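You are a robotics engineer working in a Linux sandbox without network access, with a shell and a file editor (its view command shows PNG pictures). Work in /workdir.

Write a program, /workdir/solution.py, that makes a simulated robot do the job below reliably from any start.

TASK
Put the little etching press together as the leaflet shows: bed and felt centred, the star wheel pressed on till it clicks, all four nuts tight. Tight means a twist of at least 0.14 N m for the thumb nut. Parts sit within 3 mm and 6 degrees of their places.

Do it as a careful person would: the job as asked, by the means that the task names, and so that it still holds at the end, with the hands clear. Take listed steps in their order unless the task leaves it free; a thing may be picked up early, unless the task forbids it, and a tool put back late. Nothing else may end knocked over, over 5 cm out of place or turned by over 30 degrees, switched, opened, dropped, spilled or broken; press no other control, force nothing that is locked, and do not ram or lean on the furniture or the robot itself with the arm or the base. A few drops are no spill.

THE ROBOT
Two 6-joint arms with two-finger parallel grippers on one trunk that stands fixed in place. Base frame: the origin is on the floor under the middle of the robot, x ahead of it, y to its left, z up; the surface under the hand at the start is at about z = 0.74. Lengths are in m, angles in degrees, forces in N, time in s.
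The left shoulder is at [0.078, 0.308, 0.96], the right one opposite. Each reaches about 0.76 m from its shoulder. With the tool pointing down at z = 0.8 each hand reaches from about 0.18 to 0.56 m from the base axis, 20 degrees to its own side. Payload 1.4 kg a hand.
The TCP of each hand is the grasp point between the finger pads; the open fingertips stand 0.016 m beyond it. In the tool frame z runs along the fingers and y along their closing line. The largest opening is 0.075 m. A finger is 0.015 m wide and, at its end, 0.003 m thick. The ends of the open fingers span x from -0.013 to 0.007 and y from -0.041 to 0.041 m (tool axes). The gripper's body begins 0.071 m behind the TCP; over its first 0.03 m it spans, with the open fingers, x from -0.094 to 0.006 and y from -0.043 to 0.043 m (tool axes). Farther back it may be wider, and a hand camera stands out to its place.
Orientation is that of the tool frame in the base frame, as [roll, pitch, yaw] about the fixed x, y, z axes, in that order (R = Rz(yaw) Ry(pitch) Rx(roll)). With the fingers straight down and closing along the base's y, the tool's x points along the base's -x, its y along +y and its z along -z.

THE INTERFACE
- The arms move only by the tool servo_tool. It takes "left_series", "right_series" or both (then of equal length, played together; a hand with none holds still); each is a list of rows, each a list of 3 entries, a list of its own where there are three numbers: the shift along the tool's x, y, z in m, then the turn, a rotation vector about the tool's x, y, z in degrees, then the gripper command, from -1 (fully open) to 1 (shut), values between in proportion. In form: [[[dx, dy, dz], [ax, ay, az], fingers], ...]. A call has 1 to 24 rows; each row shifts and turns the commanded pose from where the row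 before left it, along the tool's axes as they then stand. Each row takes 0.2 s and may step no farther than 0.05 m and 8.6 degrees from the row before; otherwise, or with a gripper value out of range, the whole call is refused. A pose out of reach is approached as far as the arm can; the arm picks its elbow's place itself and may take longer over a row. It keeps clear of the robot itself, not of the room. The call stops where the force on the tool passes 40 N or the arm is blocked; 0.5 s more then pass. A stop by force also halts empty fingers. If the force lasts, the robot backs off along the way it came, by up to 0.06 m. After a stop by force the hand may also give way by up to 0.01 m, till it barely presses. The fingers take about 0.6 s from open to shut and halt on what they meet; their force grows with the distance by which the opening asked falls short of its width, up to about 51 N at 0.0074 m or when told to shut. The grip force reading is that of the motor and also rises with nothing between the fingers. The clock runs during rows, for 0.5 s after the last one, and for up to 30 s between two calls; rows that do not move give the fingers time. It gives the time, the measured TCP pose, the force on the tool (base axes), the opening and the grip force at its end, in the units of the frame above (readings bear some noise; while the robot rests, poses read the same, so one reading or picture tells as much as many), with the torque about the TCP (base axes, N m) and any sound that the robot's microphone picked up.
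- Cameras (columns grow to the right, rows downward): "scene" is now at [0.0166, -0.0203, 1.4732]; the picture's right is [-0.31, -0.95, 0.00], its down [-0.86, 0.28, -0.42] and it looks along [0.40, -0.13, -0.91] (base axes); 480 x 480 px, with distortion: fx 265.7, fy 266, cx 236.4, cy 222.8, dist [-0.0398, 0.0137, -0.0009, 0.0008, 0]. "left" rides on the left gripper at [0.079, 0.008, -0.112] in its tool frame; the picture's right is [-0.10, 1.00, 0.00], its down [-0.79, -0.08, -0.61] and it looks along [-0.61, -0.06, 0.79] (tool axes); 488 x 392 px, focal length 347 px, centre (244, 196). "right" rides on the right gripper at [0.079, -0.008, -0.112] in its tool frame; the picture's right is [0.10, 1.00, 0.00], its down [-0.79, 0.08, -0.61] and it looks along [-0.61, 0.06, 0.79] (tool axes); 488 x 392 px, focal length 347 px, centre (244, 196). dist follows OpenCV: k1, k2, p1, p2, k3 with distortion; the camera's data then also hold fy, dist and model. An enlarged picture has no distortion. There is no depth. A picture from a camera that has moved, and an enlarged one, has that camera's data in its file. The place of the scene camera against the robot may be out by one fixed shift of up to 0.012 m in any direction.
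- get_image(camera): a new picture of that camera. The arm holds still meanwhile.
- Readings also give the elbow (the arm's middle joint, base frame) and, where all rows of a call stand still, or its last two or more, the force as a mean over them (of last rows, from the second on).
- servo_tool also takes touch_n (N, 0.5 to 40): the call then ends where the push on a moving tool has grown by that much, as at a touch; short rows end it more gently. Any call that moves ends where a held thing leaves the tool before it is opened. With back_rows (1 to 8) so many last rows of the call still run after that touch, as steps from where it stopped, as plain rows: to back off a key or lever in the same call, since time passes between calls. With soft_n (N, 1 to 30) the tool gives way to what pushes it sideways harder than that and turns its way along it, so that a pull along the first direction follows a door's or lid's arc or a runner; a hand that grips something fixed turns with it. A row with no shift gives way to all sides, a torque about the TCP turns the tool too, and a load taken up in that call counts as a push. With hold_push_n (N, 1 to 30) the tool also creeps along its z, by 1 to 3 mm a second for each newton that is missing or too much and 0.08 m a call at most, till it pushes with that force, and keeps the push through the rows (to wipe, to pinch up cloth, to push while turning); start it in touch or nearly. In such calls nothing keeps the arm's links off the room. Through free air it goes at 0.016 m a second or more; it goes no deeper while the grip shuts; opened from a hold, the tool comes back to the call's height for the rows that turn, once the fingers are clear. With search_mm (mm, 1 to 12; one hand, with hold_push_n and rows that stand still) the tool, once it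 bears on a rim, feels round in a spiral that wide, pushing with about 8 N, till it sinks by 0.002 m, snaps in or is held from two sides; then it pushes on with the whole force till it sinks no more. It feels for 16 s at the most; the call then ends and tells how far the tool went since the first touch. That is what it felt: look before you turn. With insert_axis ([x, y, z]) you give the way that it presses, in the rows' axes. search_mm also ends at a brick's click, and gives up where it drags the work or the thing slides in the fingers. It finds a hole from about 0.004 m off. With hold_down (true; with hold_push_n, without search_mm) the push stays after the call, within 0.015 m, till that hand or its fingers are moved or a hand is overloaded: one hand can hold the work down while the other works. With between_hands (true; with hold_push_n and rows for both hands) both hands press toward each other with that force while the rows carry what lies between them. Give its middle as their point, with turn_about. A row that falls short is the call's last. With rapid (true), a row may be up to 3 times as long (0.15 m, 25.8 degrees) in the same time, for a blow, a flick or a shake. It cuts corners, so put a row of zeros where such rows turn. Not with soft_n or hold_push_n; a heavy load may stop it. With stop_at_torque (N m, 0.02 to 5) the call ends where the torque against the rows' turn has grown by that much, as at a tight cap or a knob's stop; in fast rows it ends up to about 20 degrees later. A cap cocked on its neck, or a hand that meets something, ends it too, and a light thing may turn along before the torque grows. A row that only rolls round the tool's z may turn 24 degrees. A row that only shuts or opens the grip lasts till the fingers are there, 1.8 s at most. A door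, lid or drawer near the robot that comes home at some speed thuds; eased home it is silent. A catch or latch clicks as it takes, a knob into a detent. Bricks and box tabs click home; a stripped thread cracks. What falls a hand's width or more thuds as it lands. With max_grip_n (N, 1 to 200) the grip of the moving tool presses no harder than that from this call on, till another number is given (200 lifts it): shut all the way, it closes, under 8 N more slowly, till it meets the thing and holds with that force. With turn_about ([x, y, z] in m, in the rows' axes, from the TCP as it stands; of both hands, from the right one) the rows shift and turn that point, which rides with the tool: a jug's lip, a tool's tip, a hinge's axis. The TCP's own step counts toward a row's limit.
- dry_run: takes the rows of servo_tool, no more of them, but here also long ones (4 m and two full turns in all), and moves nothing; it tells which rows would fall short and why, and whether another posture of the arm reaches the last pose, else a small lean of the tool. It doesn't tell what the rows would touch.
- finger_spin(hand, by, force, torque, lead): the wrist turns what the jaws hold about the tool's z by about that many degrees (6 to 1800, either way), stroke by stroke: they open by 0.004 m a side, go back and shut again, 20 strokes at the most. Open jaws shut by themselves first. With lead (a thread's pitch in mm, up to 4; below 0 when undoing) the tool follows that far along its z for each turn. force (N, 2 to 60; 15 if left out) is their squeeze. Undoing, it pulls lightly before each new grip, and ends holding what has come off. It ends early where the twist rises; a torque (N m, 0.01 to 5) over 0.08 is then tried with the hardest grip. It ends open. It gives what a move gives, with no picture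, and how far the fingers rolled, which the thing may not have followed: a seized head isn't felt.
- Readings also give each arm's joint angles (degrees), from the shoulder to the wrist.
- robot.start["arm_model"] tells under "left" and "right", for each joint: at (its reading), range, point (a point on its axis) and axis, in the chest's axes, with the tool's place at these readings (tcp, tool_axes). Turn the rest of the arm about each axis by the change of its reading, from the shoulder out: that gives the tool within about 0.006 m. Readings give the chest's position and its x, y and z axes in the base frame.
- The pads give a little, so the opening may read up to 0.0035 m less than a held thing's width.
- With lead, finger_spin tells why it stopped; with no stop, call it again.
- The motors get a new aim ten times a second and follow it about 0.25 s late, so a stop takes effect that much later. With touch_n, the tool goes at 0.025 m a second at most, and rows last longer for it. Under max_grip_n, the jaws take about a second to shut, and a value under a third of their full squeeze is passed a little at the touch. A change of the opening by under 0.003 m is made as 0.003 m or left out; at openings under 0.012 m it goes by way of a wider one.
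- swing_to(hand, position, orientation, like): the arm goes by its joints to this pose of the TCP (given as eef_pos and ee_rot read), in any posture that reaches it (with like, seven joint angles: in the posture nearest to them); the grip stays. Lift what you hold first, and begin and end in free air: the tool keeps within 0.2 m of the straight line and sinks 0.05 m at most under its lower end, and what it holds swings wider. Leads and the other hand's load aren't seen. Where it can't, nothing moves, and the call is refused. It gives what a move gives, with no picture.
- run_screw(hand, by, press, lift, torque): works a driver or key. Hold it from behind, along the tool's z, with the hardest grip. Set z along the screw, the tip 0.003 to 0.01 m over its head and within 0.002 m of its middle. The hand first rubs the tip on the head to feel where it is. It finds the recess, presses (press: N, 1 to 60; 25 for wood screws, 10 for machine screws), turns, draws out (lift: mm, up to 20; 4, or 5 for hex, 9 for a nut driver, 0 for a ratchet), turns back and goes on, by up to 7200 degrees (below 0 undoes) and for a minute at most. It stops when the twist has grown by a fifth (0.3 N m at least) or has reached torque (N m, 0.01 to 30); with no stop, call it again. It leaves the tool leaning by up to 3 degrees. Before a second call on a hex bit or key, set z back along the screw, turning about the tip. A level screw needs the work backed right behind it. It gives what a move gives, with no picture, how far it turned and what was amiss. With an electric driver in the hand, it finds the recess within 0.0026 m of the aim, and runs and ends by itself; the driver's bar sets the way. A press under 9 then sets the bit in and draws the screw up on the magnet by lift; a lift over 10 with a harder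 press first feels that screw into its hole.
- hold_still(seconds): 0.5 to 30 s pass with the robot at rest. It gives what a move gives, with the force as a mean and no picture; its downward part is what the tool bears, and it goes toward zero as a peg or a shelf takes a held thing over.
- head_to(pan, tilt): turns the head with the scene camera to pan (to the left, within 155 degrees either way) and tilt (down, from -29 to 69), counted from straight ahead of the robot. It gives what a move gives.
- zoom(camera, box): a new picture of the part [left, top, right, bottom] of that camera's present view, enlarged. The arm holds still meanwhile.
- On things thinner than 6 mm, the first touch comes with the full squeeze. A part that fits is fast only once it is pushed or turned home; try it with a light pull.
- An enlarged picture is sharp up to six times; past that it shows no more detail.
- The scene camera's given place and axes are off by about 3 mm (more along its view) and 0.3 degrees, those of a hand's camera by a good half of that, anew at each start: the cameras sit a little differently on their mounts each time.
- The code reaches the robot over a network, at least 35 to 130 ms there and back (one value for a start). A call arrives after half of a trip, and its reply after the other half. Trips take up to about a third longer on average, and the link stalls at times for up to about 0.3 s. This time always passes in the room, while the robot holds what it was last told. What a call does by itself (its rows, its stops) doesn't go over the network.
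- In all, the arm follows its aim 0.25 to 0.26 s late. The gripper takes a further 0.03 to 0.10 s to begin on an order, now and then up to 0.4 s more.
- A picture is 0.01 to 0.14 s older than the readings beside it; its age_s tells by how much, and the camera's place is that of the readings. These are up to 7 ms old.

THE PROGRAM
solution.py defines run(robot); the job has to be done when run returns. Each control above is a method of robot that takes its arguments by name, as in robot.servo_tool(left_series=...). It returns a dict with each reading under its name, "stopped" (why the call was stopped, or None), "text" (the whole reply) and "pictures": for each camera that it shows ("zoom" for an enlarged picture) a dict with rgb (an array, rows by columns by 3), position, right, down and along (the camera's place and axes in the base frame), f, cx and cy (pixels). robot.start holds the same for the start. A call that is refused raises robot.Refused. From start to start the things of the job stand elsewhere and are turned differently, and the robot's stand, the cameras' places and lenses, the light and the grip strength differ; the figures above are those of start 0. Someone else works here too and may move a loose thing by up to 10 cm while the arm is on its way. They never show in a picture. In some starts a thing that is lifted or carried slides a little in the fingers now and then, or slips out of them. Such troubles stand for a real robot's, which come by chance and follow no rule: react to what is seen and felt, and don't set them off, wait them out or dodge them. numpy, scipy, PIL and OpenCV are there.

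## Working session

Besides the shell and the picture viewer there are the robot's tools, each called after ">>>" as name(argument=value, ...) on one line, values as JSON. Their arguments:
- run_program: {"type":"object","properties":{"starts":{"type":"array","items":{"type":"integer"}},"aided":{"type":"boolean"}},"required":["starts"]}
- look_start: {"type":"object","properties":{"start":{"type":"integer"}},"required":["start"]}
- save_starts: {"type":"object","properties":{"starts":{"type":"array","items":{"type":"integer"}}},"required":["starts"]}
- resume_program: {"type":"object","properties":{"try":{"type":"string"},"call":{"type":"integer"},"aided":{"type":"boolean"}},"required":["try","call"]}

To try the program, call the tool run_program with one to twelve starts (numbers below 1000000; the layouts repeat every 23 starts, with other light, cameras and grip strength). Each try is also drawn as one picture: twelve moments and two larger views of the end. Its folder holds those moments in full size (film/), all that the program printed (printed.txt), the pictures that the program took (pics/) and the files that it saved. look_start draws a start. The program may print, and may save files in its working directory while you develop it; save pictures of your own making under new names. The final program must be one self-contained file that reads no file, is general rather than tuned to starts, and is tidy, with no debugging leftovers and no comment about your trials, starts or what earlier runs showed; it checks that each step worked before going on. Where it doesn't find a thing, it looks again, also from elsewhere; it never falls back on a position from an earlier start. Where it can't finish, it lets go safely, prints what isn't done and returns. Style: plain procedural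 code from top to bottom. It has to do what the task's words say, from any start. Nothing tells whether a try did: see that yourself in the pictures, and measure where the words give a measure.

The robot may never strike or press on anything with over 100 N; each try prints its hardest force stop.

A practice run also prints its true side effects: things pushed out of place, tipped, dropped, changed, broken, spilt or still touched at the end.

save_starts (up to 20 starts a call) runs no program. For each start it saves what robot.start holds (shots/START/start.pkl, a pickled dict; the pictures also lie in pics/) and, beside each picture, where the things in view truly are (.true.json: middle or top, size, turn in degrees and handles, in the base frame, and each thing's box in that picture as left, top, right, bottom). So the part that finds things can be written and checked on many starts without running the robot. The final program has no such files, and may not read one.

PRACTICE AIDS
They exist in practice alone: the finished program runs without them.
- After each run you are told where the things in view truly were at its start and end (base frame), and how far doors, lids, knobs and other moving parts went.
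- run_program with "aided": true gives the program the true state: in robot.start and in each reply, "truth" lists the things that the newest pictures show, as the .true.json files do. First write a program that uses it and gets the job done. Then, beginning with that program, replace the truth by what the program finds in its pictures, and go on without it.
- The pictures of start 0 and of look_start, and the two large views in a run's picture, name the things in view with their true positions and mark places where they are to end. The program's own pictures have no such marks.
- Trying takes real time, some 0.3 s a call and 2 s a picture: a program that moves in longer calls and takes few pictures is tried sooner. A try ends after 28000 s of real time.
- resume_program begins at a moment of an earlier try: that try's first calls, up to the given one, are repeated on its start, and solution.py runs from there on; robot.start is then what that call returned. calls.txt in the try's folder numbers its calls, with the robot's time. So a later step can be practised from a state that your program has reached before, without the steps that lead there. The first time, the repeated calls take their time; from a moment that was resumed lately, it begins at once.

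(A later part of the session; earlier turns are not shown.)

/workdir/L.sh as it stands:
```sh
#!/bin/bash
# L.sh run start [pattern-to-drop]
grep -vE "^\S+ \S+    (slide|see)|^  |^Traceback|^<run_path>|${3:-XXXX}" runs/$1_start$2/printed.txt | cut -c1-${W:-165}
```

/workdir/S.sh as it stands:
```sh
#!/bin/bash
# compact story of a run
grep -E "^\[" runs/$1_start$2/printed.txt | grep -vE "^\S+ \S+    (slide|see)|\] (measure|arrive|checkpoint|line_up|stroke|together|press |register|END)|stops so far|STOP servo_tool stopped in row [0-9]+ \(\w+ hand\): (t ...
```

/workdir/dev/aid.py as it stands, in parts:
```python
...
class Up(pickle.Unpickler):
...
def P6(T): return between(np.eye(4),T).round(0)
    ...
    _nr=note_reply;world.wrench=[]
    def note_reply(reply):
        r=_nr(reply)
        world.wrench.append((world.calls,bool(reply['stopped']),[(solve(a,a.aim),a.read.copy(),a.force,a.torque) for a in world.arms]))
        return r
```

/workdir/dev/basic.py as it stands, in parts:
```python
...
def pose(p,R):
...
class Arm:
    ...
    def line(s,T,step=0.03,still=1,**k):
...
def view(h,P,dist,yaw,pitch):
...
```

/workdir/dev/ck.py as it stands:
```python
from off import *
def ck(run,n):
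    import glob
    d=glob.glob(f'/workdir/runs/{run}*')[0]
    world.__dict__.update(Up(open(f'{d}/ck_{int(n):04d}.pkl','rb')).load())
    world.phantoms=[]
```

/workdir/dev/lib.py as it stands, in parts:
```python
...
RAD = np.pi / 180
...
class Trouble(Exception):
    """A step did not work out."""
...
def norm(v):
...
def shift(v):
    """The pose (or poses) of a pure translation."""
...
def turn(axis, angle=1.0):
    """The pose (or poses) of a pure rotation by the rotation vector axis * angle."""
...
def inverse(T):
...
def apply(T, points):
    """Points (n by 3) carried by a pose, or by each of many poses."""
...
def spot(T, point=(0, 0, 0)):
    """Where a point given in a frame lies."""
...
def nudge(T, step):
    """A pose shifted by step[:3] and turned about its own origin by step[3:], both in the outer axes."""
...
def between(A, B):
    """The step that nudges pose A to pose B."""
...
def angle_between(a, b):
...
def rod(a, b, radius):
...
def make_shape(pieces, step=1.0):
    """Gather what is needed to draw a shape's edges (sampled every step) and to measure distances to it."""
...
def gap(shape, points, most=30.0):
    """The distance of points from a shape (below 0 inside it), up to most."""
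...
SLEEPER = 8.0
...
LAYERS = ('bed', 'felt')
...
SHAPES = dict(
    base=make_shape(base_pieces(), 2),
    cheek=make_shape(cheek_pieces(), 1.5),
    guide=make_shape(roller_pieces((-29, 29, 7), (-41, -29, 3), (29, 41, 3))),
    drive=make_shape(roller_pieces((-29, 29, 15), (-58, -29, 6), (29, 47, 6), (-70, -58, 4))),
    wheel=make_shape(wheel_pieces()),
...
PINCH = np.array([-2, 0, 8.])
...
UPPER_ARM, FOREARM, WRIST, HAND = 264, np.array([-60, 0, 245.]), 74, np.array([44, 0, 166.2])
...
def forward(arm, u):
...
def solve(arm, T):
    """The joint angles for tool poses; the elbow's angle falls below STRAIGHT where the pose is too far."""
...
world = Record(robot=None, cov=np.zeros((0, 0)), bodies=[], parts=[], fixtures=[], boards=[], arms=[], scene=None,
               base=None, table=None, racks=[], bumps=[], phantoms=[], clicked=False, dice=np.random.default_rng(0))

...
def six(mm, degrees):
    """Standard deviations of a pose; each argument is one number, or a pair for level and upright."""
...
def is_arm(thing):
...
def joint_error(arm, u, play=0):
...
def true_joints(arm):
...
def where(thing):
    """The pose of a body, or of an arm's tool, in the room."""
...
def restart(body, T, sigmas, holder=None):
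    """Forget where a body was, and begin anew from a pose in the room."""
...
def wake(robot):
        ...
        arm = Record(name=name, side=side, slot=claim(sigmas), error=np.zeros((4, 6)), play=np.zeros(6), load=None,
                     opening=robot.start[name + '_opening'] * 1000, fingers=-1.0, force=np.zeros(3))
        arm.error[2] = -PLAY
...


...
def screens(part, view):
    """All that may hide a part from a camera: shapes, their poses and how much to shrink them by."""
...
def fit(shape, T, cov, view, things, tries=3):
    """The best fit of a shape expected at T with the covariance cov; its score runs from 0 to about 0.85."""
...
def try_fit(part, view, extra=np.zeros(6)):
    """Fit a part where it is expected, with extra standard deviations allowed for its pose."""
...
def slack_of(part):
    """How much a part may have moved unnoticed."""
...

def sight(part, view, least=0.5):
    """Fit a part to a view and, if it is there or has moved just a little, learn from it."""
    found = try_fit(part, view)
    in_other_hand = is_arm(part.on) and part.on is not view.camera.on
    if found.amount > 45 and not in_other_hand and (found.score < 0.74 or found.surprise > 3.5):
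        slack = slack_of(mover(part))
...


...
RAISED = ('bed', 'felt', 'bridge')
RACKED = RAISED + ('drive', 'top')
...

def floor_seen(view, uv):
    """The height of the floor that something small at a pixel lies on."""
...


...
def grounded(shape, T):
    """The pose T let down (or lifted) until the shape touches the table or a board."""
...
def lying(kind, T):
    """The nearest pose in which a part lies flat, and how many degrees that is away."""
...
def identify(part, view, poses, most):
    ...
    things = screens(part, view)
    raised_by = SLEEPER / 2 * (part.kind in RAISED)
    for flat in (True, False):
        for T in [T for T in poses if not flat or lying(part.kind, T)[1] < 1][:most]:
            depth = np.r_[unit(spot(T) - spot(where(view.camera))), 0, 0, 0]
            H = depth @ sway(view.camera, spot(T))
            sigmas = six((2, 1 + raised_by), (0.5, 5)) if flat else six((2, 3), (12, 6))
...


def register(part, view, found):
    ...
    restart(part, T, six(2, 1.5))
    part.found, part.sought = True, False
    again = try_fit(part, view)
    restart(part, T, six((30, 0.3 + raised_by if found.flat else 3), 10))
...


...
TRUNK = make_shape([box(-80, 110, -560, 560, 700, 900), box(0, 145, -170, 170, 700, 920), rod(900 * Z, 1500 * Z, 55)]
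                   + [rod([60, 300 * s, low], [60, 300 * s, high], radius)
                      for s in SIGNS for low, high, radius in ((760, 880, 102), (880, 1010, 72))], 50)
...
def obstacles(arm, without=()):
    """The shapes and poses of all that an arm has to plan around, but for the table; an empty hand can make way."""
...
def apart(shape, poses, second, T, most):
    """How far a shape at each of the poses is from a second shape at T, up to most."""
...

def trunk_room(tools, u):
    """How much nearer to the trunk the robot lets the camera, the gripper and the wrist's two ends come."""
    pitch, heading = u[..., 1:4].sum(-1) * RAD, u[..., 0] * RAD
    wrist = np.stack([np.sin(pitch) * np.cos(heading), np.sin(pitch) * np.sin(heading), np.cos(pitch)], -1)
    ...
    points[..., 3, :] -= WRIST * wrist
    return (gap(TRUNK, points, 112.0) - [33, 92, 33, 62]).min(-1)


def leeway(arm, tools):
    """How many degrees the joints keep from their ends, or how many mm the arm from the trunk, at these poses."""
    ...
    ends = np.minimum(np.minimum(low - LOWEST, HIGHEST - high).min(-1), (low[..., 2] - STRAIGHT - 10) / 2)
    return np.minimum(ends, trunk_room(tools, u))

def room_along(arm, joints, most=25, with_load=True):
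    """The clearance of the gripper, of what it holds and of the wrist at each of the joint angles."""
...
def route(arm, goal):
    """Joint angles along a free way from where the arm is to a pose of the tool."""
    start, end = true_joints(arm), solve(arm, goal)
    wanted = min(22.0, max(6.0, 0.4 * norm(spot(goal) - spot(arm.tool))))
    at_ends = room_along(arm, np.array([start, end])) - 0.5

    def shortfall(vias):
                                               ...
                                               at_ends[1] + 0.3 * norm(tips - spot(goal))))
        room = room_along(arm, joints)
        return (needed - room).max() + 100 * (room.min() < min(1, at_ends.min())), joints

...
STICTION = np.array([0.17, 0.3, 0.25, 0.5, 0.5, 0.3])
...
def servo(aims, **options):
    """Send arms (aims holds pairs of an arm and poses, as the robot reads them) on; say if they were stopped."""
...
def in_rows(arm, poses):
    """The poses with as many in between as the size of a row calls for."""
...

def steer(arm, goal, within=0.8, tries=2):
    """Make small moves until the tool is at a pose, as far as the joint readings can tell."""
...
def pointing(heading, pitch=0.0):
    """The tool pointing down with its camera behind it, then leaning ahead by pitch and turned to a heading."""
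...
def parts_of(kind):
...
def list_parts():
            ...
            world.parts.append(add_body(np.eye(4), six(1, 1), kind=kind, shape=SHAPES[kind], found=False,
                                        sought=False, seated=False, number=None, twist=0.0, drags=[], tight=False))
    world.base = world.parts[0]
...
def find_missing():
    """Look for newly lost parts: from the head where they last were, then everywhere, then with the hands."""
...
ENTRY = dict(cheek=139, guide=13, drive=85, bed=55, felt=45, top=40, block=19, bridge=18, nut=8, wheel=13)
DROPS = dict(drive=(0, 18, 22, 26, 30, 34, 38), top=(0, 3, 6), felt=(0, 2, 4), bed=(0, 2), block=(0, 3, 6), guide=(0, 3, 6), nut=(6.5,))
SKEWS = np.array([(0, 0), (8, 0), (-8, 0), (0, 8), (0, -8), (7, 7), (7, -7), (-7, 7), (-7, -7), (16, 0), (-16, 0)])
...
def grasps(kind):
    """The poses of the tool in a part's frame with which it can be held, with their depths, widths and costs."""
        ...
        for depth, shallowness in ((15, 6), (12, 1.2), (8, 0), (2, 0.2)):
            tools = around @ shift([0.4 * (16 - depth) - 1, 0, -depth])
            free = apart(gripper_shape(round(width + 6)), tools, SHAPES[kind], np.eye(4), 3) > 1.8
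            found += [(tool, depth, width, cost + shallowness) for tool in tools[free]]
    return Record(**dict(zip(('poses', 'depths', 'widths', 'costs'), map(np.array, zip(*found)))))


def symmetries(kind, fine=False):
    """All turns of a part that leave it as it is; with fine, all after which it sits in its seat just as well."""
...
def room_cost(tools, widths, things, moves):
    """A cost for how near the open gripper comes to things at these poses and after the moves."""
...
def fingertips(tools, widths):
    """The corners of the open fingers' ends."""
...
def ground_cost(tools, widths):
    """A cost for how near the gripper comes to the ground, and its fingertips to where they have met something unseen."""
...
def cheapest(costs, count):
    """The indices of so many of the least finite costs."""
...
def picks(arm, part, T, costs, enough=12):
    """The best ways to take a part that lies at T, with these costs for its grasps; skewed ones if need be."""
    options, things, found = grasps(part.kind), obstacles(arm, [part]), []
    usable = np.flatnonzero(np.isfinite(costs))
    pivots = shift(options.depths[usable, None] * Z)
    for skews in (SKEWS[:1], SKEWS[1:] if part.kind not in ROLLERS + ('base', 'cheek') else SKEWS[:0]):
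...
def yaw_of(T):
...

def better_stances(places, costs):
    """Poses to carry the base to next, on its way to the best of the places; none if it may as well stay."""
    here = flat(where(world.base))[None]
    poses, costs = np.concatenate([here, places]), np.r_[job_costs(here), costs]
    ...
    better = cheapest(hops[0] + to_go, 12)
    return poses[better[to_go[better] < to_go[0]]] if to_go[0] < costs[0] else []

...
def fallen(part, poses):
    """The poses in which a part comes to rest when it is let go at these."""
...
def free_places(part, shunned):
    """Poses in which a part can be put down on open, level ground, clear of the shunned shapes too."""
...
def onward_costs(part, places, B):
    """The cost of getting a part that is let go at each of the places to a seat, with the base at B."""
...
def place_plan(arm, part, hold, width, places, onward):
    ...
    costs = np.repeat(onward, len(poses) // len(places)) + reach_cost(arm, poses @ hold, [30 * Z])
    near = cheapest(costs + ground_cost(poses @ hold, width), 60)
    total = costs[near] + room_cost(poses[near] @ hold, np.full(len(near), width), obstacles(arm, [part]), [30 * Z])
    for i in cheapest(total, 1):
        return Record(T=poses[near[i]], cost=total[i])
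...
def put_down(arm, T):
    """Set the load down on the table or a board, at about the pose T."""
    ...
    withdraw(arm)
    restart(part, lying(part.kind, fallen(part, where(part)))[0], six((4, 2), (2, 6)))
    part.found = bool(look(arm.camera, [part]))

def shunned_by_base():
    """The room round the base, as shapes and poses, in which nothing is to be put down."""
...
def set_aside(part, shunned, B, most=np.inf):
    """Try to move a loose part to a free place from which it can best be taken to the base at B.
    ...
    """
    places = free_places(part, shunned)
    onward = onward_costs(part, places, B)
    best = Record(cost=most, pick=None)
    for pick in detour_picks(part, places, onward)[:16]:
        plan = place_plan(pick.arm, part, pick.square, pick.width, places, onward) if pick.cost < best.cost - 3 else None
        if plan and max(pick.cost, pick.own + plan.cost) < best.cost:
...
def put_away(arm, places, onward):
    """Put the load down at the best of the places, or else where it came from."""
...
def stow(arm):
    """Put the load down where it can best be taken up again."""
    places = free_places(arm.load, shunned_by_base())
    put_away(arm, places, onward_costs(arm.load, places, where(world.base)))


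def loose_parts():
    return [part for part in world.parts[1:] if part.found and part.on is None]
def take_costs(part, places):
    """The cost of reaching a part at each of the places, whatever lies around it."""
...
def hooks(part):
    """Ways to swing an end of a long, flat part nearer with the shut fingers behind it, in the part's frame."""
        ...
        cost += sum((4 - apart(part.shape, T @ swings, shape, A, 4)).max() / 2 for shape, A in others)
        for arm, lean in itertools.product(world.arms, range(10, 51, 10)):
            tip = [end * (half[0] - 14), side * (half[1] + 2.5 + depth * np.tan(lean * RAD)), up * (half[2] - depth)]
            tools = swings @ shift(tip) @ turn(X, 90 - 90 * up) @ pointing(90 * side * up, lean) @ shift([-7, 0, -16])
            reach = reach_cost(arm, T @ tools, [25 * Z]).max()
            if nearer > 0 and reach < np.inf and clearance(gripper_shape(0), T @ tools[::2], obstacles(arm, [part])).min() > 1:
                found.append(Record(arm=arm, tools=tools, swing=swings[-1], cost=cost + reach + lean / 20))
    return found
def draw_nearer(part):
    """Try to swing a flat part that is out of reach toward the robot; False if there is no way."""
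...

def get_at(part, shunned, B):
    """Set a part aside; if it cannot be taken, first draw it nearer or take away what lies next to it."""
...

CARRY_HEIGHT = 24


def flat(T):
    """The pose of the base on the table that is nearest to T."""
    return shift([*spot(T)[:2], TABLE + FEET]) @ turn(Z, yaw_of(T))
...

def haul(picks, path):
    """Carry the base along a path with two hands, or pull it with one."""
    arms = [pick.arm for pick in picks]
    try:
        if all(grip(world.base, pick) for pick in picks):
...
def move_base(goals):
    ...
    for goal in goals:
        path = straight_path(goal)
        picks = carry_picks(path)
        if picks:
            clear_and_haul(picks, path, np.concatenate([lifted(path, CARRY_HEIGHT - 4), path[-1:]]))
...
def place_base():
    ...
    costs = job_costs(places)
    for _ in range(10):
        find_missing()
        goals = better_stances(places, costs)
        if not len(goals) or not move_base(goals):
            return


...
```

```bash
cd /workdir/dev; cat > t5.py <<'E'
from ck import *
for run,n,calls in (('038_start26',1287,(1282,1283,1284,1285)),('038_start33',None,(569,570))):
    import glob,re
    ns=sorted(int(f[-8:-4]) for f in glob.glob(f'/workdir/runs/{run}/ck_*.pkl'))
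    ck(run,[k for k in ns if k>=calls[-1]][0])
    a=world.arms[1]
    for c,st,w in world.wrench:
        if calls[0]-2<=c<=calls[-1]+1:
            aim,read,f,t=w[1];T=forward(a,read)
            pitch, heading = read[1:4].sum(-1) * RAD, read[0] * RAD
            wrist = np.array([np.sin(pitch) * np.cos(heading), np.sin(pitch) * np.sin(heading), np.cos(pitch)])
            points = apply(T, np.array([[90, 0, -128], [-20, 0, -60], [-44, 0, -195], -HAND]));points[3]-=WRIST*wrist
            print(c,read.round(0),spot(T).round(0),(gap(TRUNK, points, 112.0) - [33, 92, 33, 62]).round(0),points.round(0).tolist(),'err',a.error[0].round(1))
E
python3 t5.py; grep -n "robot's body" ../runs/034_start15/printed.txt | head -3 | cut -c1-200; grep -n "robot's body" ../runs/036_start0/printed.txt ../runs/037*/printed.txt | cut -c1-220
```

```text
1280 [-55.  -3. 101.  75.  -3. -13.] [ 201. -501. 1006.] [77. 20. 79. 50.] [[119.0, -431.0, 1120.0], [209.0, -509.0, 1068.0], [210.0, -514.0, 1205.0], [208.0, -509.0, 1250.0]] err [ 0.4 -1.1  1.1 -1.3  0.8 -1.1]
1281 [-28. -11. 144.  22. -42. -50.] [ 330. -346.  887.] [57. 20. 79. 50.] [[200.0, -432.0, 905.0], [306.0, -367.0, 942.0], [238.0, -419.0, 1050.0], [227.0, -391.0, 1097.0]] err [ 0.4 -1.1  1.1 -1.3  0.8 -1.1]
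1282 [-28.   2. 163. -12. -43. -50.] [ 297. -328.  793.] [24. 20. 41. 13.] [[167.0, -414.0, 810.0], [271.0, -348.0, 848.0], [203.0, -399.0, 954.0], [191.0, -371.0, 1002.0]] err [ 0.4 -1.1  1.1 -1.3  0.8 -1.1]
1283 [-29.   2. 164. -13. -43. -50.] [ 297. -329.  793.] [24. 20. 41. 13.] [[167.0, -414.0, 809.0], [271.0, -348.0, 847.0], [202.0, -399.0, 954.0], [190.0, -371.0, 1001.0]] err [ 0.4 -1.1  1.1 -1.3  0.8 -1.1]
1284 [-29.   2. 164. -13. -43. -50.] [ 297. -329.  793.] [24. 20. 41. 13.] [[167.0, -414.0, 809.0], [271.0, -348.0, 847.0], [202.0, -399.0, 954.0], [190.0, -371.0, 1001.0]] err [ 0.4 -1.1  1.1 -1.3  0.8 -1.1]
1285 [-29.  -7. 161.  -3. -43. -49.] [ 302. -332.  820.] [28. 20. 60. 13.] [[171.0, -417.0, 834.0], [275.0, -351.0, 874.0], [203.0, -400.0, 980.0], [190.0, -371.0, 1026.0]] err [ 0.4 -1.1  1.1 -1.3  0.8 -1.1]
1286 [-51.  -4.  96.  79. -10. -19.] [ 226. -483. 1031.] [79. 20. 79. 50.] [[121.0, -435.0, 1136.0], [228.0, -492.0, 1094.0], [217.0, -502.0, 1230.0], [216.0, -493.0, 1275.0]] err [ 0.4 -1.1  1.1 -1.3  0.8 -1.1]
567 [  -1.   15.   87.   23.  -34. -101.] [ 600. -254. 1095.] [79. 20. 79. 50.] [[560.0, -399.0, 1141.0], [547.0, -271.0, 1127.0], [441.0, -325.0, 1194.0], [400.0, -308.0, 1223.0]] err [0.5 0.1 0.2 1.2 1.7 1.2]
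568 [  59.   12.  103.   49.   17. -101.] [340. -13. 961.] [79. 20. 79. 50.] [[367.0, -59.0, 1108.0], [300.0, -10.0, 1010.0], [227.0, -10.0, 1126.0], [228.0, -25.0, 1171.0]] err [0.5 0.1 0.2 1.2 1.7 1.2]
569 [  69.   28.  121.   26.   27. -100.] [290. -16. 811.] [79.  9. 11. 30.] [[311.0, -22.0, 965.0], [246.0, -7.0, 855.0], [165.0, 10.0, 964.0], [176.0, 1.0, 1012.0]] err [0.5 0.1 0.2 1.2 1.7 1.2]
570 [  69.   28.  121.   25.   27. -100.] [290. -15. 810.] [79.  9. 11. 30.] [[311.0, -22.0, 965.0], [246.0, -6.0, 855.0], [165.0, 10.0, 964.0], [175.0, 1.0, 1012.0]] err [0.5 0.1 0.2 1.2 1.7 1.2]
571 [  69.   28.  121.   25.   27. -100.] [290. -15. 811.] [79.  9. 11. 30.] [[311.0, -22.0, 965.0], [246.0, -6.0, 855.0], [165.0, 10.0, 964.0], [175.0, 1.0, 1012.0]] err [0.5 0.1 0.2 1.2 1.7 1.2]
450:[297 t581]   TEXT servo_tool right hand out of reach, approached as far as the arm can: row 2 (row 2: the arm would meet the robot's body; short by 0.009 m and 0.0 degrees)
451:[298 t582]   TEXT servo_tool right hand out of reach, approached as far as the arm can: row 1 (row 1: the arm would meet the robot's body; short by 0.015 m and 1.0 degrees)
452:[299 t583]   TEXT servo_tool right hand out of reach, approached as far as the arm can: row 1 (row 1: the arm would meet the robot's body; short by 0.015 m and 1.0 degrees)
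../runs/036_start0/printed.txt:2:right hand would fall short: row 21, 22, 23, 24 (row 21: the arm would meet the robot's body; short by 0.012 m and 0.0 degrees; no clear posture reaches the last pose from here)
```

```bash
cd /workdir; W=150 ./S.sh 038 33 'lower|release|STOP|hold_down|push_in' | head -50 | grep -v grip; grep -h "haul miss" runs/03[3-8]_start*/printed.txt | cut -c1-70 | grep -v "^$" | awk '{$1="";$2="";print}' | tr '\n' ';' | sed 's/haul miss//g; s/  */ /g'; cat dev/x_go.py
```

```text
[31 t64] [[109.09 109.09]
[31 t64] better_stances [([ 416., -50., -105.]), array([ 434., -50., -120.])] 
[50 t132] put_down [ 432. -608. 747. 0. 0. 90.] 
[50 t132] set_aside True nut [ 431. -607. 748. -0. 1. 90.] cpu4
[50 t132] better_stances [([ 416., -50., -105.]), array([ 434., -50., -120.])] 
[85 t202] haul miss [ 7.3 -2.2 -0.2 0. -0. -0.1] 
[85 t202] better_stances [([ 416., -50., -105.]), array([ 434., -50., -120.])] 
[122 t266] haul miss [ 6.1 2.4 -0.1 0. -0. -0.6] 
[122 t266] better_stances [([ 416., -50., -105.]), array([ 434., -50., -120.])] 
[157 t324] haul miss [ 3.9 1.5 -0.1 -0. -0. -0.6] 
[157 t324] better_stances [([ 416., -50., -105.]), array([ 434., -50., -120.])] 
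[191 t381] haul miss [ 5.4 -0. -0.1 -0. -0. 0.2] 
[191 t381] better_stances [([ 416., -50., -105.]), array([ 434., -50., -120.])] 
[226 t439] haul miss [ 5.6 0.3 -0.1 -0. -0. -0.3] 
[226 t439] better_stances [([ 416., -50., -105.]), array([ 434., -50., -120.])] 
[260 t496] haul miss [ 4.5 1.6 -0.1 0. -0. -0.3] 
[260 t496] better_stances [([ 416., -50., -105.]), array([ 434., -50., -120.])] 
[294 t552] haul miss [ 5.6 -1.2 -0. -0. -0. -0. ] 
[294 t552] better_stances [([ 416., -50., -105.]), array([ 434., -50., -120.])] 
[327 t607] haul miss [ 4.2 -0. -0.1 0. -0. -0.7] 
[327 t607] better_stances [([ 416., -50., -105.]), array([ 434., -50., -120.])] 
[364 t669] haul miss [ 4.1 1.7 -0.1 0. -0. -0.4] 
[554 t986] put_down [ 504. -524. 740. 0. 0. 0.] 
[554 t986] set_aside True wheel [ 506. -523. 742. -1. 0. 0.] 
 [-0.7 -8.5 -0. -0. -0. -0.1] cpu3; [ 6.8 3.1 -0.1 0. 0. -0. ]; [-0.8 -3.8 -0.1 -0. -0. -0.6]; [14.1 4.2 -0.1 0. -0. 0.7] cpu3; [-81.8 118.5 0. 0. -0. 15.2] cpu4; [10.1 2.3 -0.1 0. -0. 0.7]; [-3.8 -3.3 -0. -0. -0. 0.2]; [17.1 2.4 -0.2 0. -0. -1.7] cpu3; [-1.2 -5.9 0. -0. -0. 0.5] cpu3; [ 1.4 -0.4 -0. 0. 0. -0.4]; [10.7 6.9 -0.1 0. 0. -0.7]; [13.5 0.3 -0. -0. -0. -1.3]; [10.9 4.7 -0.1 0. -0. -0.8]; [ 7.2 -0.4 -0. 0. -0. -1.9]; [ 5.1 1.2 -0.2 0. -0. -0.4] cpu3; [ 7.5 -7.7 -0.1 -0. -0. 0.2]; [-4.5 -2.7 -0. -0. -0. 0.1]; [16.5 -0. -0.1 -0. -0. -1.9] cpu3; [ -7.8 -16.4 -0. -0. -0. -5. ]; [11.3 5.1 -0. -0. 0. -1.9] cpu4; [10.2 3.6 -0.1 0. 0. 0.4]; [ 5.1 0.9 -0.1 -0. -0. -0.1]; [11.8 -2.2 -0.1 -0. -0. -1. ] cpu3; [ 0.9 3.2 0. 0. -0. -0.9]; [-0.7 -6.6 -0.1 -0. -0. 0.2] cpu3; [11.3 -8.7 -0.1 0. -0. -2.3] cpu3; [ 6.6 0.5 -0.1 0. -0. -2.1]; [ 7.3 -2.2 -0.2 0. -0. -0.1]; [ 6.1 2.4 -0.1 0. -0. -0.6]; [ 3.9 1.5 -0.1 -0. -0. -0.6]; [ 5.4 -0. -0.1 -0. -0. 0.2]; [ 5.6 0.3 -0.1 -0. -0.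 -0.3]; [ 4.5 1.6 -0.1 0. -0. -0.3]; [ 5.6 -1.2 -0. -0. -0. -0. ]; [ 4.2 -0. -0.1 0. -0. -0.7]; [ 4.1 1.7 -0.1 0. -0. -0.4]; [ 9.5 -5.6 -0.2 -0. -0. -1.5]; [ 3.4 3.8 -0. -0. 0. -0.3]; [ 4.1 -6.5 -0.2 0. -0. -1.7]; [ 6.9 -2.7 -0.1 -0. 0. -0. ];import traceback,resource
_adv=advance
def advance(kind):
    _adv(kind);save(kind)
_screw=screw
def screw(n,d):
    log('screw',n,d);_screw(n,d);save('screw')
_fh=free_hands
def free_hands():
    save('trouble?');_fh()
_T=Trouble.__init__
def _init(s,*a):
    _T(s,*a)
    if 'look from' not in a[0]: log('TROUBLE',*a,[f.name for f in traceback.extract_stack()[-5:-1]])
Trouble.__init__=_init
_attempt=attempt
def attempt(step,*a,**k):
    def f(*a):
        try: step(*a)
        except Trouble: raise
        except Exception: log('EXCEPTION');traceback.print_exc(limit=-4,file=sys.stdout);raise
    return _attempt(f,*a,**k)
_gr=get_ready
def get_ready():
    if getattr(world,'calls0',0): return
    _gr();log(world.red,[spot(b.T) for b in world.boards],[p.kind for p in missing()]);save()
_wake,_lp,_pb=wake,list_parts,place_base
def wake(robot):
    if not restore(robot): _wake(Spy(robot));_lp()
def list_parts(): pass
def place_base():
    if not mounted(): _pb()
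_run=run
def run(robot):
    _run(robot);save('end')
    log('END',[(q.kind,seat_miss(q,SEATS[q.kind][q.number]).round(1)[:3].tolist()) for q in mounted()])
    log(f'cpu {time.process_time():.0f} rss {resource.getrusage(0).ru_maxrss/1e3:.0f}')
```

```bash
cd /workdir; for r in 037_start18 037_start20 037_start23 038_start24 038_start33 038_start34; do echo == $r; grep -E "release.*(bed|felt)|\] centre|lower .* drop.*" runs/$r/printed.txt | grep -E "release|centre" | cut -c1-150; grep -E "\] END" runs/$r/printed.txt | grep -oE "\('(bed|felt)', [^)]*\)" | tr '\n' ' '; echo; done; W=150 ./L.sh 038 24 | awk -F'[][ ]' '$2>=405 && $2<=476' | grep -E "bed|felt|lower|line_up" | cut -c1-120
```

```text
== 037_start18
[463 t896] release 0 [('bed', array([-1.4, -0.6,  1.8, -0.2, -0.1, -0.5]))] 
[580 t1096] release 0 [('felt', array([ 1.1,  1.4,  0.7, -3.7,  0.6,  0.2]))] 
[1177 t2320] centre [[-4.5, -0.2, 0.0], [-4.0, -2.9, 0.0]]
[1212 t2378] centre [[-0.3, 0.3, 0.0], [0.4, -2.8, 0.0]]
[1237 t2430] centre [[0.3, 0.3, 0.0], [0.1, -1.9, 0.0]]
[1264 t2483] centre [[-0.5, 0.6, 0.0], [0.5, -2.8, 0.0]]
[1488 t2885] centre [[-0.1, 0.3, 0.0], [0.3, -3.0, 0.0]]
[1517 t2939] centre [[-0.6, 0.6, 0.0], [0.5, -2.0, 0.0]]
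('bed', [0.6, -0.6, 0.4]) ('felt', [-0.5, 2.0, 1.1]) 
== 037_start20
[404 t750] release 0 [('bed', array([-0.3,  1.4,  0.3,  0.1,  0.1, -0. ]))] 
[486 t877] release 0 [('felt', array([-0.5,  0.3, -0.1,  0.3, -0.2, -0.1]))] 
('bed', [0.0, 0.9, 1.4]) ('felt', [-0.3, 0.3, -0.1]) 
== 037_start23
[1270 t2178] release 0 [('bed', array([ 0.7, -0.7,  0.3,  0.2,  0.7, -0.4]))] 
[1316 t2247] release 0 [('felt', array([ 1.5,  0.3,  1. ,  0.4,  1.7, -0.2]))] 
[2025 t3765] centre [[2.3, 0.5, 0.0], [-0.9, 0.5, 0.0]]
[2048 t3815] centre [[0.6, 0.3, 0.0], [-0.5, 0.1, 0.0]]
[2330 t4441] centre [[0.4, -0.0, 0.0], [-0.9, -0.2, 0.0]]
('bed', [-0.4, 0.0, 2.1]) ('felt', [0.9, 0.2, 1.9]) 
== 038_start24
[443 t745] release 0 [('bed', array([-0.3, -1. ,  1.3,  0.4, -1.1, -0.2]))] 
[476 t796] release 0 [('felt', array([-1.8,  0.1,  0.7,  0. , -1.3,  0. ]))] 
[2067 t3449] centre [[-1.7, -0.5, 0.0], [-4.1, 3.9, 0.0]]
[2115 t3520] centre [[0.0, -3.2, 0.0], [-2.9, 1.0, 0.0]]
[2160 t3580] centre [[0.3, -2.4, 0.0], [-2.6, 1.2, 0.0]]
[2166 t3595] centre [[0.8, -1.6, 0.0], [-2.5, 1.3, 0.0]]
[2195 t3650] centre [[1.4, -1.2, 0.0], [-2.0, 0.8, 0.0]]
[2467 t4142] centre [[1.5, -1.0, 0.0], [-1.8, 1.3, 0.0]]
('bed', [-1.5, 1.0, 0.8]) ('felt', [2.3, -1.3, 1.6]) 
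== 038_start33
[721 t1259] release 0 [('bed', array([ 0.1, -0.8,  0.3,  0.2, -1. , -2.3]))] 
[810 t1418] release 0 [('felt', array([ 0.1,  0.4,  1. , -0.1, -0.3,  0.3]))] 
[1967 t3365] centre [[6.9, 1.0, 0.0], [5.7, -0.5, 0.0]]
[2000 t3423] centre [[2.4, 0.8, 0.0], [1.7, -0.7, 0.0]]
[2055 t3506] centre [[0.7, 2.3, 0.0], [0.8, 0.1, 0.0]]
[2416 t4179] centre [[0.3, 2.1, 0.0], [0.6, 0.0, 0.0]]
('bed', [-0.3, -2.1, 0.5]) ('felt', [-0.6, -0.0, 1.5]) 
== 038_start34
[671 t1124] release 0 [('bed', array([ 0.3,  1.1,  1.1, -0.8,  3.5,  1.2]))] 
[706 t1193] release 0 [('felt', array([ 0.1, -0.1,  0.7,  0.1,  0.1,  0.4]))] 
[1373 t2437] centre [[-6.1, -2.4, 0.0], [-6.1, 1.0, 0.0]]
[1418 t2507] centre [[-1.5, -1.9, 0.0], [-2.4, 1.4, 0.0]]
[1443 t2556] centre [[-2.2, -1.7, 0.0], [-2.2, 1.4, 0.0]]
[1466 t2606] centre [[-1.7, -1.7, 0.0], [-2.1, 1.5, 0.0]]
[1793 t3181] centre [[-1.4, -1.6, 0.0], [-2.4, 1.5, 0.0]]
[1815 t3229] centre [[-1.2, -1.5, 0.0], [-2.1, 1.5, 0.0]]
('bed', [1.2, 1.5, 0.1]) ('felt', [1.9, -1.5, 0.2]) 
[405 t699] grip bed right True cost 10.8 open 55.1 hold [ -73.    0.   15. -179.    0.   16.] lean 10 
[410 t710] measure True bed miss [ -1.1   2.8 -74.2   0.   -0.3  -0.1] in hand [  75.   -1.    4. -179.    0.   15.] 
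[413 t713] measure True bed miss [  0.1  -2.5 -61.9  -0.   -0.6  -0.1] in hand [  76.   -1.    4. -179.    0.   14.] 
[416 t716] measure True bed miss [ -0.6   0.1 -59.9  -0.2  -0.4  -0.1] in hand [  76.   -1.    5. -179.    0.   14.] 
[418 t721] line_up miss [ -0.3   0.1 -56.9  -0.3  -0.    0. ] 
[422 t726] measure True bed miss [ 0.8  0.9 -3.6  0.  -1.  -0.4] in hand [ 76.  -1.   5. 179.  -0. -13.] 
[422 t726] lower True drop 2.0 miss [ 0.8  0.9 -3.6  0.  -1.  -0.4] 
[426 t729] measure True bed miss [-0.9 -1.8 -2.2 -0.4 -0.2  0.1] in hand [ 76.  -1.   6. 179.  -0. -12.] 
[430 t733] measure True bed miss [-2.1 -0.7 -2.7 -0.3  0.4  0. ] in hand [ 76.  -1.   6. 179.   0. -12.] 
[434 t737] measure True bed miss [-2.3  0.1 -0.8 -0.   0.6 -0.1] in hand [ 77.  -1.   6. 179.   0. -12.] 
[438 t740] measure True bed miss [-1.5 -1.3 -0.8 -0.2  0.8 -0.1] in hand [ 76.  -1.   6. 179.   0. -12.] 
[443 t745] measure True bed miss [-0.3 -1.   1.3  0.4 -1.1 -0.2] in hand  
[443 t745] release 0 [('bed', array([-0.3, -1. ,  1.3,  0.4, -1.1, -0.2]))] 
[443 t745] checkpoint bed
[455 t769] grip felt right True cost 12.1 open 53.5 hold [ -60.    0.   15. -179.    0.   16.] lean 11 
[460 t778] measure True felt miss [ -1.2  -2.  -63.4  -0.6   0.8   0.3] in hand [  62.   -1.    3. -179.    0.   16.] 
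[463 t781] measure True felt miss [ -0.5   0.4 -54.4  -0.5   0.   -0.4] in hand [  62.   -1.    3. -179.    0.   16.] 
[466 t784] measure True felt miss [ -0.5  -0.9 -47.   -0.4  -0.1  -0. ] in hand [  62.   -1.    3. -179.    0.   16.] 
[467 t787] line_up miss [ -0.2   0.4 -47.8   0.1   0.1   0.1] 
[471 t791] measure True felt miss [ 0.9  0.2 -1.3  0.1 -1.1  0.1] in hand [  63.   -1.    4. -179.   -0.   14.] 
[471 t791] lower True drop 4.0 miss [ 0.9  0.2 -1.3  0.1 -1.1  0.1] 
[476 t796] measure True felt miss [-1.8  0.1  0.7  0.  -1.3  0. ] in hand  
[476 t796] release 0 [('felt', array([-1.8,  0.1,  0.7,  0. , -1.3,  0. ]))] 
[476 t796] checkpoint felt
```

```bash
cd /workdir; ls runs/038_start39/ck_* | sed 's#.*/##' | tr '\n' ' '; cd dev; cat > t6.py <<'E'
from ck import *
ck('038_start39',445)
for p in world.parts:
    if not p.seated: print(p.kind,p.found,P6(where(p)))
bed,felt=parts_of('bed')[0],parts_of('felt')[0];bed.found=True
print(world.arms[1].error[0], [ (f.shape.low,f.shape.high) for f in world.fixtures])
for part in (bed,felt):
    print(part.kind,'take',take_costs(part,where(part)[None]))
    for h in sorted(hooks(part),key=lambda h:h.cost)[:6]: print('  ',h.arm.name,round(h.cost,1),'lean',angle_between(h.tools[0,:3,2],-Z).round(),'end',h.tools[0,:3,3].round(),'turn',yaw_of(h.swing).round(),leeway(h.arm,where(part)@h.tools).min().round(1))
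E
python3 t6.py; cd ..; python3 mont.py /tmp/m.png 3 0.9 runs/038_start39/v_043*right_bed.jpg runs/038_start39/v_046*right_bed.jpg runs/038_start39/v_047*right_felt.jpg
```

```text
ck_0033.pkl ck_0088.pkl ck_0119.pkl ck_0139.pkl ck_0160.pkl ck_0180.pkl ck_0215.pkl ck_0298.pkl ck_0339.pkl ck_0428.pkl ck_0440.pkl ck_0445.pkl ck_0448.pkl ck_0451.pkl ck_0466.pkl ck_0493.pkl ck_0514.pkl ck_0534.pkl ck_0555.pkl ck_0577.pkl ck_0582.pkl ck_0584.pkl base True [506.  30. 744.   0.   0.   7.]
bed False [ 700. -271.  758.    0.    0.   76.]
bridge True [638. 204. 759.  -0.  -1.  90.]
bridge True [615. 328. 757. -29. -33.  91.]
felt True [ 622. -297.  759.   -1.    1.   86.]
top True [ 534. -247.  764.   -1.    0.   88.]
block True [520. 278. 763.  -0.  -0. 100.]
block True [572. 338. 763.  -0.  -0.  80.]
nut True [475. 292. 756.   0.   0.  23.]
nut True [530. 447. 748.   0.   0.  -0.]
nut True [ 499.  533.  748.    0.    1. -120.]
nut True [433. 338. 752.  61. -72. -54.]
[-1.07 -0.19  0.44 -0.48 -0.84  2.46] [(array([ 783.89, -346.74,  740.  ]), array([ 996.38,  142.55, 1020.  ])), (array([ 703.31, -688.45,  740.  ]), array([ 937.36, -469.42,  880.1 ])), (array([678.44, 486.  , 740.  ]), array([912.71, 673.35, 868.51]))]
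bed take [inf]
felt take [inf]
   right 36.5 lean 40.0 end [ 56. -30.  13.] turn 25.0 20.0
   right 37.5 lean 30.0 end [ 56. -31.  13.] turn 25.0 9.0
   right 38.7 lean 40.0 end [ 56. -30.  13.] turn 35.0 20.0
   right 39.7 lean 30.0 end [ 56. -31.  13.] turn 35.0 9.0
   right 50.2 lean 40.0 end [ 56. -30.  13.] turn 15.0 20.0
   right 51.2 lean 30.0 end [ 56. -31.  13.] turn 15.0 9.0
```

View /tmp/m.png

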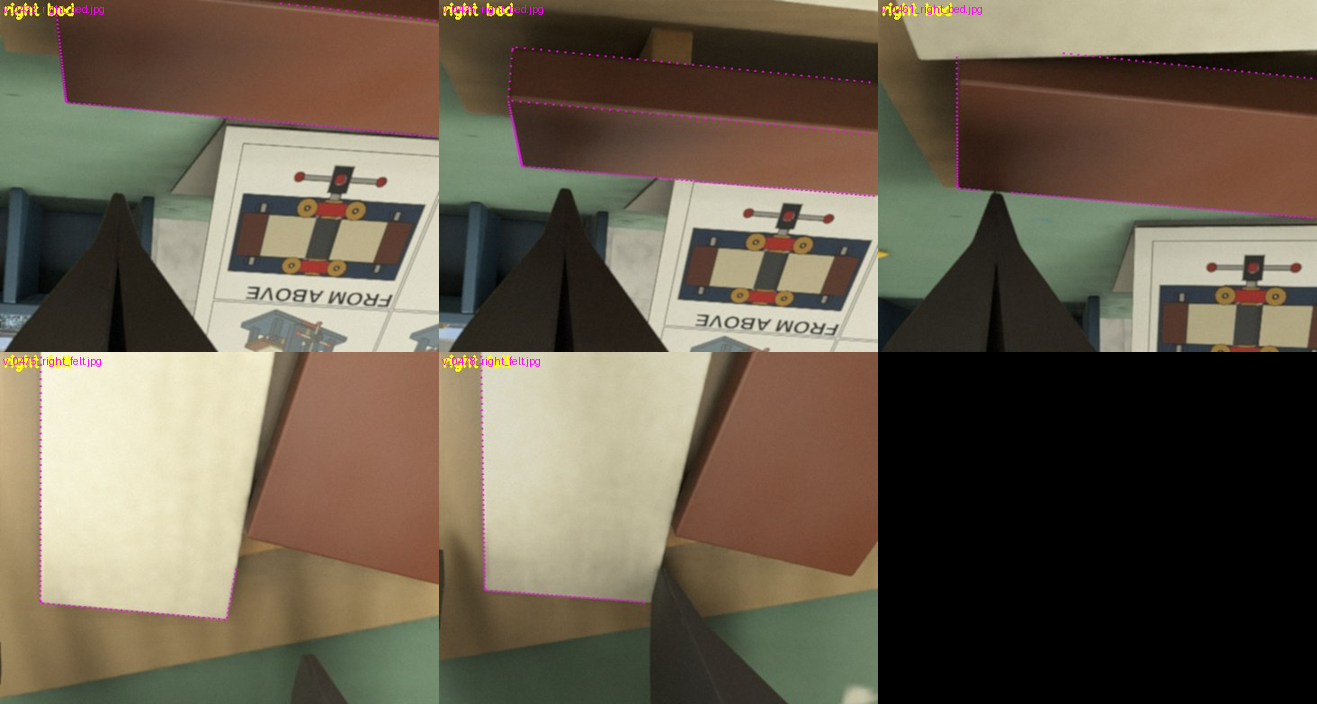

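```bash
cd /workdir; cp -r src src_038; cat ed.py; python3 - <<'E'
from ed import *
# --- tip grasps on flat parts
sub('70',"""            tools = around @ shift([0.4 * (16 - depth) - 1, 0, -depth])
""","""            tools = around @ shift([0.4 * (16 - depth) - 1, 0, -depth])
            if kind in LAYERS and depth == 15:
                # By the very tips, these can be taken off a bare top even with a leaning tool.
                up = -np.sign(tools[:, 2, 2])
                lowest = (fingertips(tools, width)[..., 2] * up).min(0)
                tools = shift((up * (1.4 - SHAPES[kind].high[2] - lowest).clip(0))[:, None] * Z) @ tools
""")
sub('70',"""    options, things, found = grasps(part.kind), obstacles(arm, [part]), []
""","""    options, things, found = grasps(part.kind), obstacles(arm, [part]), []
    T = max(T, grounded(part.shape, T), key=lambda pose: pose[2, 3]) if part.on is None else T
""")
sub('70',"top=(0, 3, 6), felt","top=(5, 8), felt")
sub('72',"""    near = cheapest(costs + ground_cost(poses @ hold, width), 60)
    total = costs[near] + room_cost(poses[near] @ hold, np.full(len(near), width), obstacles(arm, [part]), [30 * Z])
""","""    tools = shift(2 * Z) @ poses @ hold
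    near = cheapest(costs + ground_cost(tools, width), 60)
    total = costs[near] + room_cost(tools[near], np.full(len(near), width), obstacles(arm, [part]), [30 * Z])
""")
sub('75',"""    restart(part, lying(part.kind, fallen(part, where(part)))[0], six((4, 2), (2, 6)))
""","""    rest = lying(part.kind, fallen(part, where(part)))[0]
    racked = part.kind in RACKED and spot(where(part))[2] > spot(rest)[2] + 5 and over_board(rest)
    restart(part, where(part) if racked else rest, six((4, 2 if racked else 0.5), (2, 6)))
""")
sub('75',"""    places = free_places(part, shunned)
    onward = onward_costs(part, places, B)
""","""    places = free_places(part, shunned)
    if not len(places):
        return False
    onward = onward_costs(part, places, B)
""")
sub('75',"""    places = free_places(arm.load, shunned_by_base())
""","""    places = np.concatenate([free_places(arm.load, shunned_by_base()), fallen(arm.load, arm.load.source[None])])
""",) if False else None
sub('75',"""    places = free_places(arm.load, shunned_by_base())
    put_away(arm, places, onward_costs(arm.load, places, where(world.base)))
""","""    places = free_places(arm.load, shunned_by_base())
    if not len(places):
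        return put_down(arm, arm.load.source)
    put_away(arm, places, onward_costs(arm.load, places, where(world.base)))
""")
# --- sleepers are on the boards only
sub('55',"""def floor_seen(view, uv):""","""def over_board(T):
    \"\"\"Whether a pose lies over a board, where there may be sleepers or chocks under a part.\"\"\"
    return any((np.abs(spot(inverse(where(board)) @ T)[:2]) < board.shape.high[:2] + 25).all() for board in world.boards)


def floor_seen(view, uv):""")
sub('55',"""    raised_by = SLEEPER / 2 * (part.kind in RAISED)
    for flat in (True, False):
        for T in [T for T in poses if not flat or lying(part.kind, T)[1] < 1][:most]:
""","""    for flat in (True, False):
        for T in [T for T in poses if not flat or lying(part.kind, T)[1] < 1][:most]:
            raised_by = SLEEPER / 2 * (part.kind in RAISED and over_board(T))
""")
sub('55',"""    raised_by = SLEEPER / 2 * (part.kind in RAISED)
    for _ in range(2):""","""    raised_by = SLEEPER / 2 * (part.kind in RAISED and over_board(T))
    for _ in range(2):""")
sub('55',"    part.found, part.sought = True, False\n    again","    part.found, part.sought, part.doubtful = True, False, found.quality < 0.78\n    again")
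sub('65',"sought=False, seated=False,","sought=False, doubtful=False, seated=False,")
# --- hooks, neighbours
cut('75',"def get_at(",None,'''def shift_off(part, shunned, B):
    """Set a part aside, or draw it nearer where that is the better way; False if neither can be done."""
    return part.kind in RAISED and (set_aside(part, shunned, B, 45) or draw_nearer(part)) or set_aside(part, shunned, B)


def get_at(part, shunned, B):
    """Set a part aside; if it cannot be taken, first take away what lies next to it."""
    def distance(neighbour):
        return apart(neighbour.shape, where(neighbour)[None], part.shape, where(part), 150)[0]

    if shift_off(part, shunned, B):
        return
    around = (make_shape([rod(-60 * Z, 60 * Z, part.shape.radius + 60)], 50), shift(spot(where(part))))
    for neighbour in sorted(loose_parts(), key=distance):
        close = neighbour is not part and distance(neighbour) < (140 if part.kind in LAYERS else 70)
        if close and shift_off(neighbour, shunned + [around], B):
            return
    part.found = False
    world.phantoms += [spot(where(part))] * part.doubtful
    raise Trouble(f'no way to take the {part.kind}')
''')
sub('75',"""        for arm, lean in itertools.product(world.arms, range(10, 51, 10)):
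""","""        for arm, lean, roll in itertools.product(world.arms, range(10, 51, 10), (0, 90, -90)):
""")
sub('75',"""            tools = swings @ shift(tip) @ turn(X, 90 - 90 * up) @ pointing(90 * side * up, lean) @ shift([-7, 0, -16])
""","""            tools = swings @ shift(tip) @ turn(X, 90 - 90 * up) @ pointing(90 * side * up, lean)
            tools = tools @ shift([-3 if roll else -7, 0, -16]) @ turn(Z, roll)
""")
sub('75',"cost=cost + reach + lean / 20))","cost=cost + reach + lean / 20 + 4 * bool(roll)))")
# --- a load that has turned in the fingers
sub('50',"""def sight(part, view, least=0.5):
    \"\"\"Fit a part to a view and, if it is there or has moved just a little, learn from it.\"\"\"
    found = try_fit(part, view)
    in_other_hand = is_arm(part.on) and part.on is not view.camera.on
""","""def follow_load(part, view, least):
    \"\"\"See whether a part in the fingers has turned far about their line; if that fits better than least, take it.\"\"\"
    cov, things = np.diag(six(2, 3) ** 2), screens(part, view)
    poses = part.on.tool @ shift(PINCH) @ turn(Y, np.arange(-63, 64, 6)) @ shift(-PINCH) @ part.T
    best = max((fit(part.shape, T, cov, view, things, 2) for T in poses), key=lambda found: found.score * (found.amount > 60))
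    if best.score > least and best.amount > 60:
        restart(part, best.T, six(2, 3), part.on)


def sight(part, view, least=0.5):
    \"\"\"Fit a part to a view and, if it is there or has moved just a little, learn from it.\"\"\"
    found = try_fit(part, view)
    in_other_hand = is_arm(part.on) and part.on is not view.camera.on
    if is_arm(part.on) and not in_other_hand and found.amount > 60 and found.score < least:
        follow_load(part, view, max(0.58, try_fit(part, view, slack_of(part)).score + 0.05))
        found = try_fit(part, view)
""")
# --- the robot's own body
sub('40',"fingers=-1.0, force=np.zeros(3))","fingers=-1.0, force=np.zeros(3), barred=[])")
sub('60',"""def trunk_room(tools, u):
    \"\"\"How much nearer to the trunk the robot lets the camera, the gripper and the wrist's two ends come.\"\"\"
""","""def trunk_room(arm, tools, u):
    \"\"\"How much nearer the robot lets the hand and the wrist come to its trunk, and to postures that it has refused.\"\"\"
""")
sub('60',"""    return (gap(TRUNK, points, 112.0) - [33, 92, 33, 62]).min(-1)
""","""    rooms = [2 * np.abs(u - barred)[..., :5].max(-1) - 12 for barred in arm.barred]
    return np.min(rooms + [(gap(TRUNK, points, 112.0) - [33, 92, 33, 66]).min(-1)], axis=0)
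""")
sub('60',"np.minimum(ends, trunk_room(tools, u))","np.minimum(ends, trunk_room(arm, tools, u))")
sub('60',"""        room = room_along(arm, joints)
        return (needed""","""        room = route_room(joints)
        return (needed""")
sub('60',"""    start, end = true_joints(arm), solve(arm, goal)
    wanted = min(22.0, max(6.0, 0.4 * norm(spot(goal) - spot(arm.tool))))
    at_ends = room_along(arm, np.array([start, end])) - 0.5
""","""    def route_room(joints):
        return np.minimum(room_along(arm, joints), 14 + trunk_room(arm, forward(arm, joints), joints) / 2)

    start, end = true_joints(arm), solve(arm, goal)
    wanted = min(22.0, max(6.0, 0.4 * norm(spot(goal) - spot(arm.tool))))
    at_ends = route_room(np.array([start, end])) - 0.5
""")
sub('60',"""        note_reply(reply)
        for arm, _ in paths:
""","""        note_reply(reply)
        for arm, _ in paths:
            if any(line.startswith(arm.name) and "robot's body" in line for line in reply['text'].splitlines()):
                arm.barred.append(true_joints(arm))
""")
sub('60',"""def steer(arm, goal""","""def creep(arm, stops):
    \"\"\"Take the tool slowly through nearby poses, with each joint's aim ahead of it by its friction.\"\"\"
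    tools = []
    for A, B in zip([arm.tool] + stops, stops):
        count = int(max(norm(between(A, B)[:3]) / 2, norm(between(A, B)[3:]) / 1.5)) + 1
        tools += [*nudge(A, between(A, B) * np.arange(1, count + 1)[:, None] / count), B]
    joints, aims = solve(arm, np.array([arm.tool] + tools)), []
    lead = solve(arm, arm.aim) - arm.read
    friction = lead.clip(-STICTION, STICTION)
    steady = lead - friction
    for before, u in zip(joints, joints[1:]):
        friction = np.clip(friction + 4 * (u - before), -STICTION, STICTION)
        aims.append(u - joint_error(arm, u, friction / STICTION) + friction + steady * (len(aims) < 2) / 2)
    return servo([(arm, in_rows(arm, forward(arm, np.array(aims))))])


def steer(arm, goal""")
sub('60',"""    lead = solve(arm, arm.aim) - arm.read
    friction = lead.clip(-STICTION, STICTION)
    steady = lead - friction
    for before, u in zip(joints, joints[1:]):
        friction = np.clip(friction + 4 * (u - before), -STICTION, STICTION)
        aims.append(u - joint_error(arm, u, friction / STICTION) + friction + steady * (len(aims) < 2) / 2)
""","""    lead = np.clip(solve(arm, arm.aim) - arm.read, -STICTION, STICTION)
    for before, u in zip(joints, joints[1:]):
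        lead = np.clip(lead + 4 * (u - before), -STICTION, STICTION)
        aims.append(u - joint_error(arm, u, lead / STICTION) + lead)
""")
# --- the base
sub('72',"""def better_stances(places, costs):
    \"\"\"Poses to carry the base to next, on its way to the best of the places; none if it may as well stay.\"\"\"
""","""def better_stances(places, costs, gain):
    \"\"\"Poses to carry the base to next, on its way to the best of the places; none unless that gains so much.\"\"\"
""")
sub('72',"if to_go[0] < costs[0] else []","if to_go[0] + gain < costs[0] else []")
sub('80',"""        path = straight_path(goal)
        picks = carry_picks(path)
""","""        path = straight_path(shift(SAG_INWARD * X) @ goal)
        picks = carry_picks(path)
""")
sub('80',"CARRY_HEIGHT = 24\n","CARRY_HEIGHT = 24\n\n# The soft arms set the base down about so much nearer to the robot than they are told to.\nSAG_INWARD = 7\n")
sub('80',"""    for _ in range(10):
        find_missing()
        goals = better_stances(places, costs)
        if not len(goals) or not move_base(goals):
            return
""","""    for _ in range(10):
        find_missing()
        goals = better_stances(places, costs, 5 * world.hauls ** 2)
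        if not len(goals) or not move_base(goals):
            return
""")
sub('80',"""    haul(picks, path)


def move_base""","""    world.hauls += len(picks) > 1
    haul(picks, path)


def move_base""")
sub('40',"phantoms=[], clicked=False, dice","phantoms=[], hauls=0, clicked=False,\n               dice")
E
grep -n "racks" src/*.py | cut -c1-160; grep -n "def lifted\|def swing\|def between\|def nudge" -A6 src/10* | head -40
```

```text
import glob
def path(f): return glob.glob(f'/workdir/src/{f}*')[0] if f[0].isdigit() else f
def sub(f,a,b,n=1):
    f=path(f);s=open(f).read();assert s.count(a)>=1,(f,a);open(f,'w').write(s.replace(a,b) if n==0 else s.replace(a,b,n))
def cut(f,a,b,new):
    f=path(f);s=open(f).read();i=s.index(a);j=s.index(b,i) if b else len(s);open(f,'w').write(s[:i]+new+s[j:])
src/40_filter.py:6:               base=None, table=None, racks=[], bumps=[], phantoms=[], hauls=0, clicked=False,
src/65_survey.py:42:    world.racks = [(part.shape, where(part)) for part in world.parts if part.found and part.kind in RACKED]
src/72_stance.py:113:    things += shunned + world.racks
82:def nudge(T, step):
83-    """A pose shifted by step[:3] and turned about its own origin by step[3:], both in the outer axes."""
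84-    moved = turn(step[..., 3:]) @ T
85-    moved[..., :3, 3] = T[..., :3, 3] + step[..., :3]
86-    return moved
87-
88-
89:def between(A, B):
90-    """The step that nudges pose A to pose B."""
91-    rotation = Rotation.from_matrix(B[..., :3, :3] @ np.swapaxes(A[..., :3, :3], -1, -2))
92-    return np.concatenate([B[..., :3, 3] - A[..., :3, 3], rotation.as_rotvec(degrees=True)], axis=-1)
93-
94-
95-def angle_between(a, b):
--
99:def swing(a, b):
100-    """The shortest rotation vector that takes direction a to direction b."""
101-    return unit(np.cross(a + [1e-5, 2e-5, 3e-5], b)) * angle_between(a, b)[..., None]
102-
103-
104-def across(d):
105-    """Two unit vectors at right angles to d."""
```

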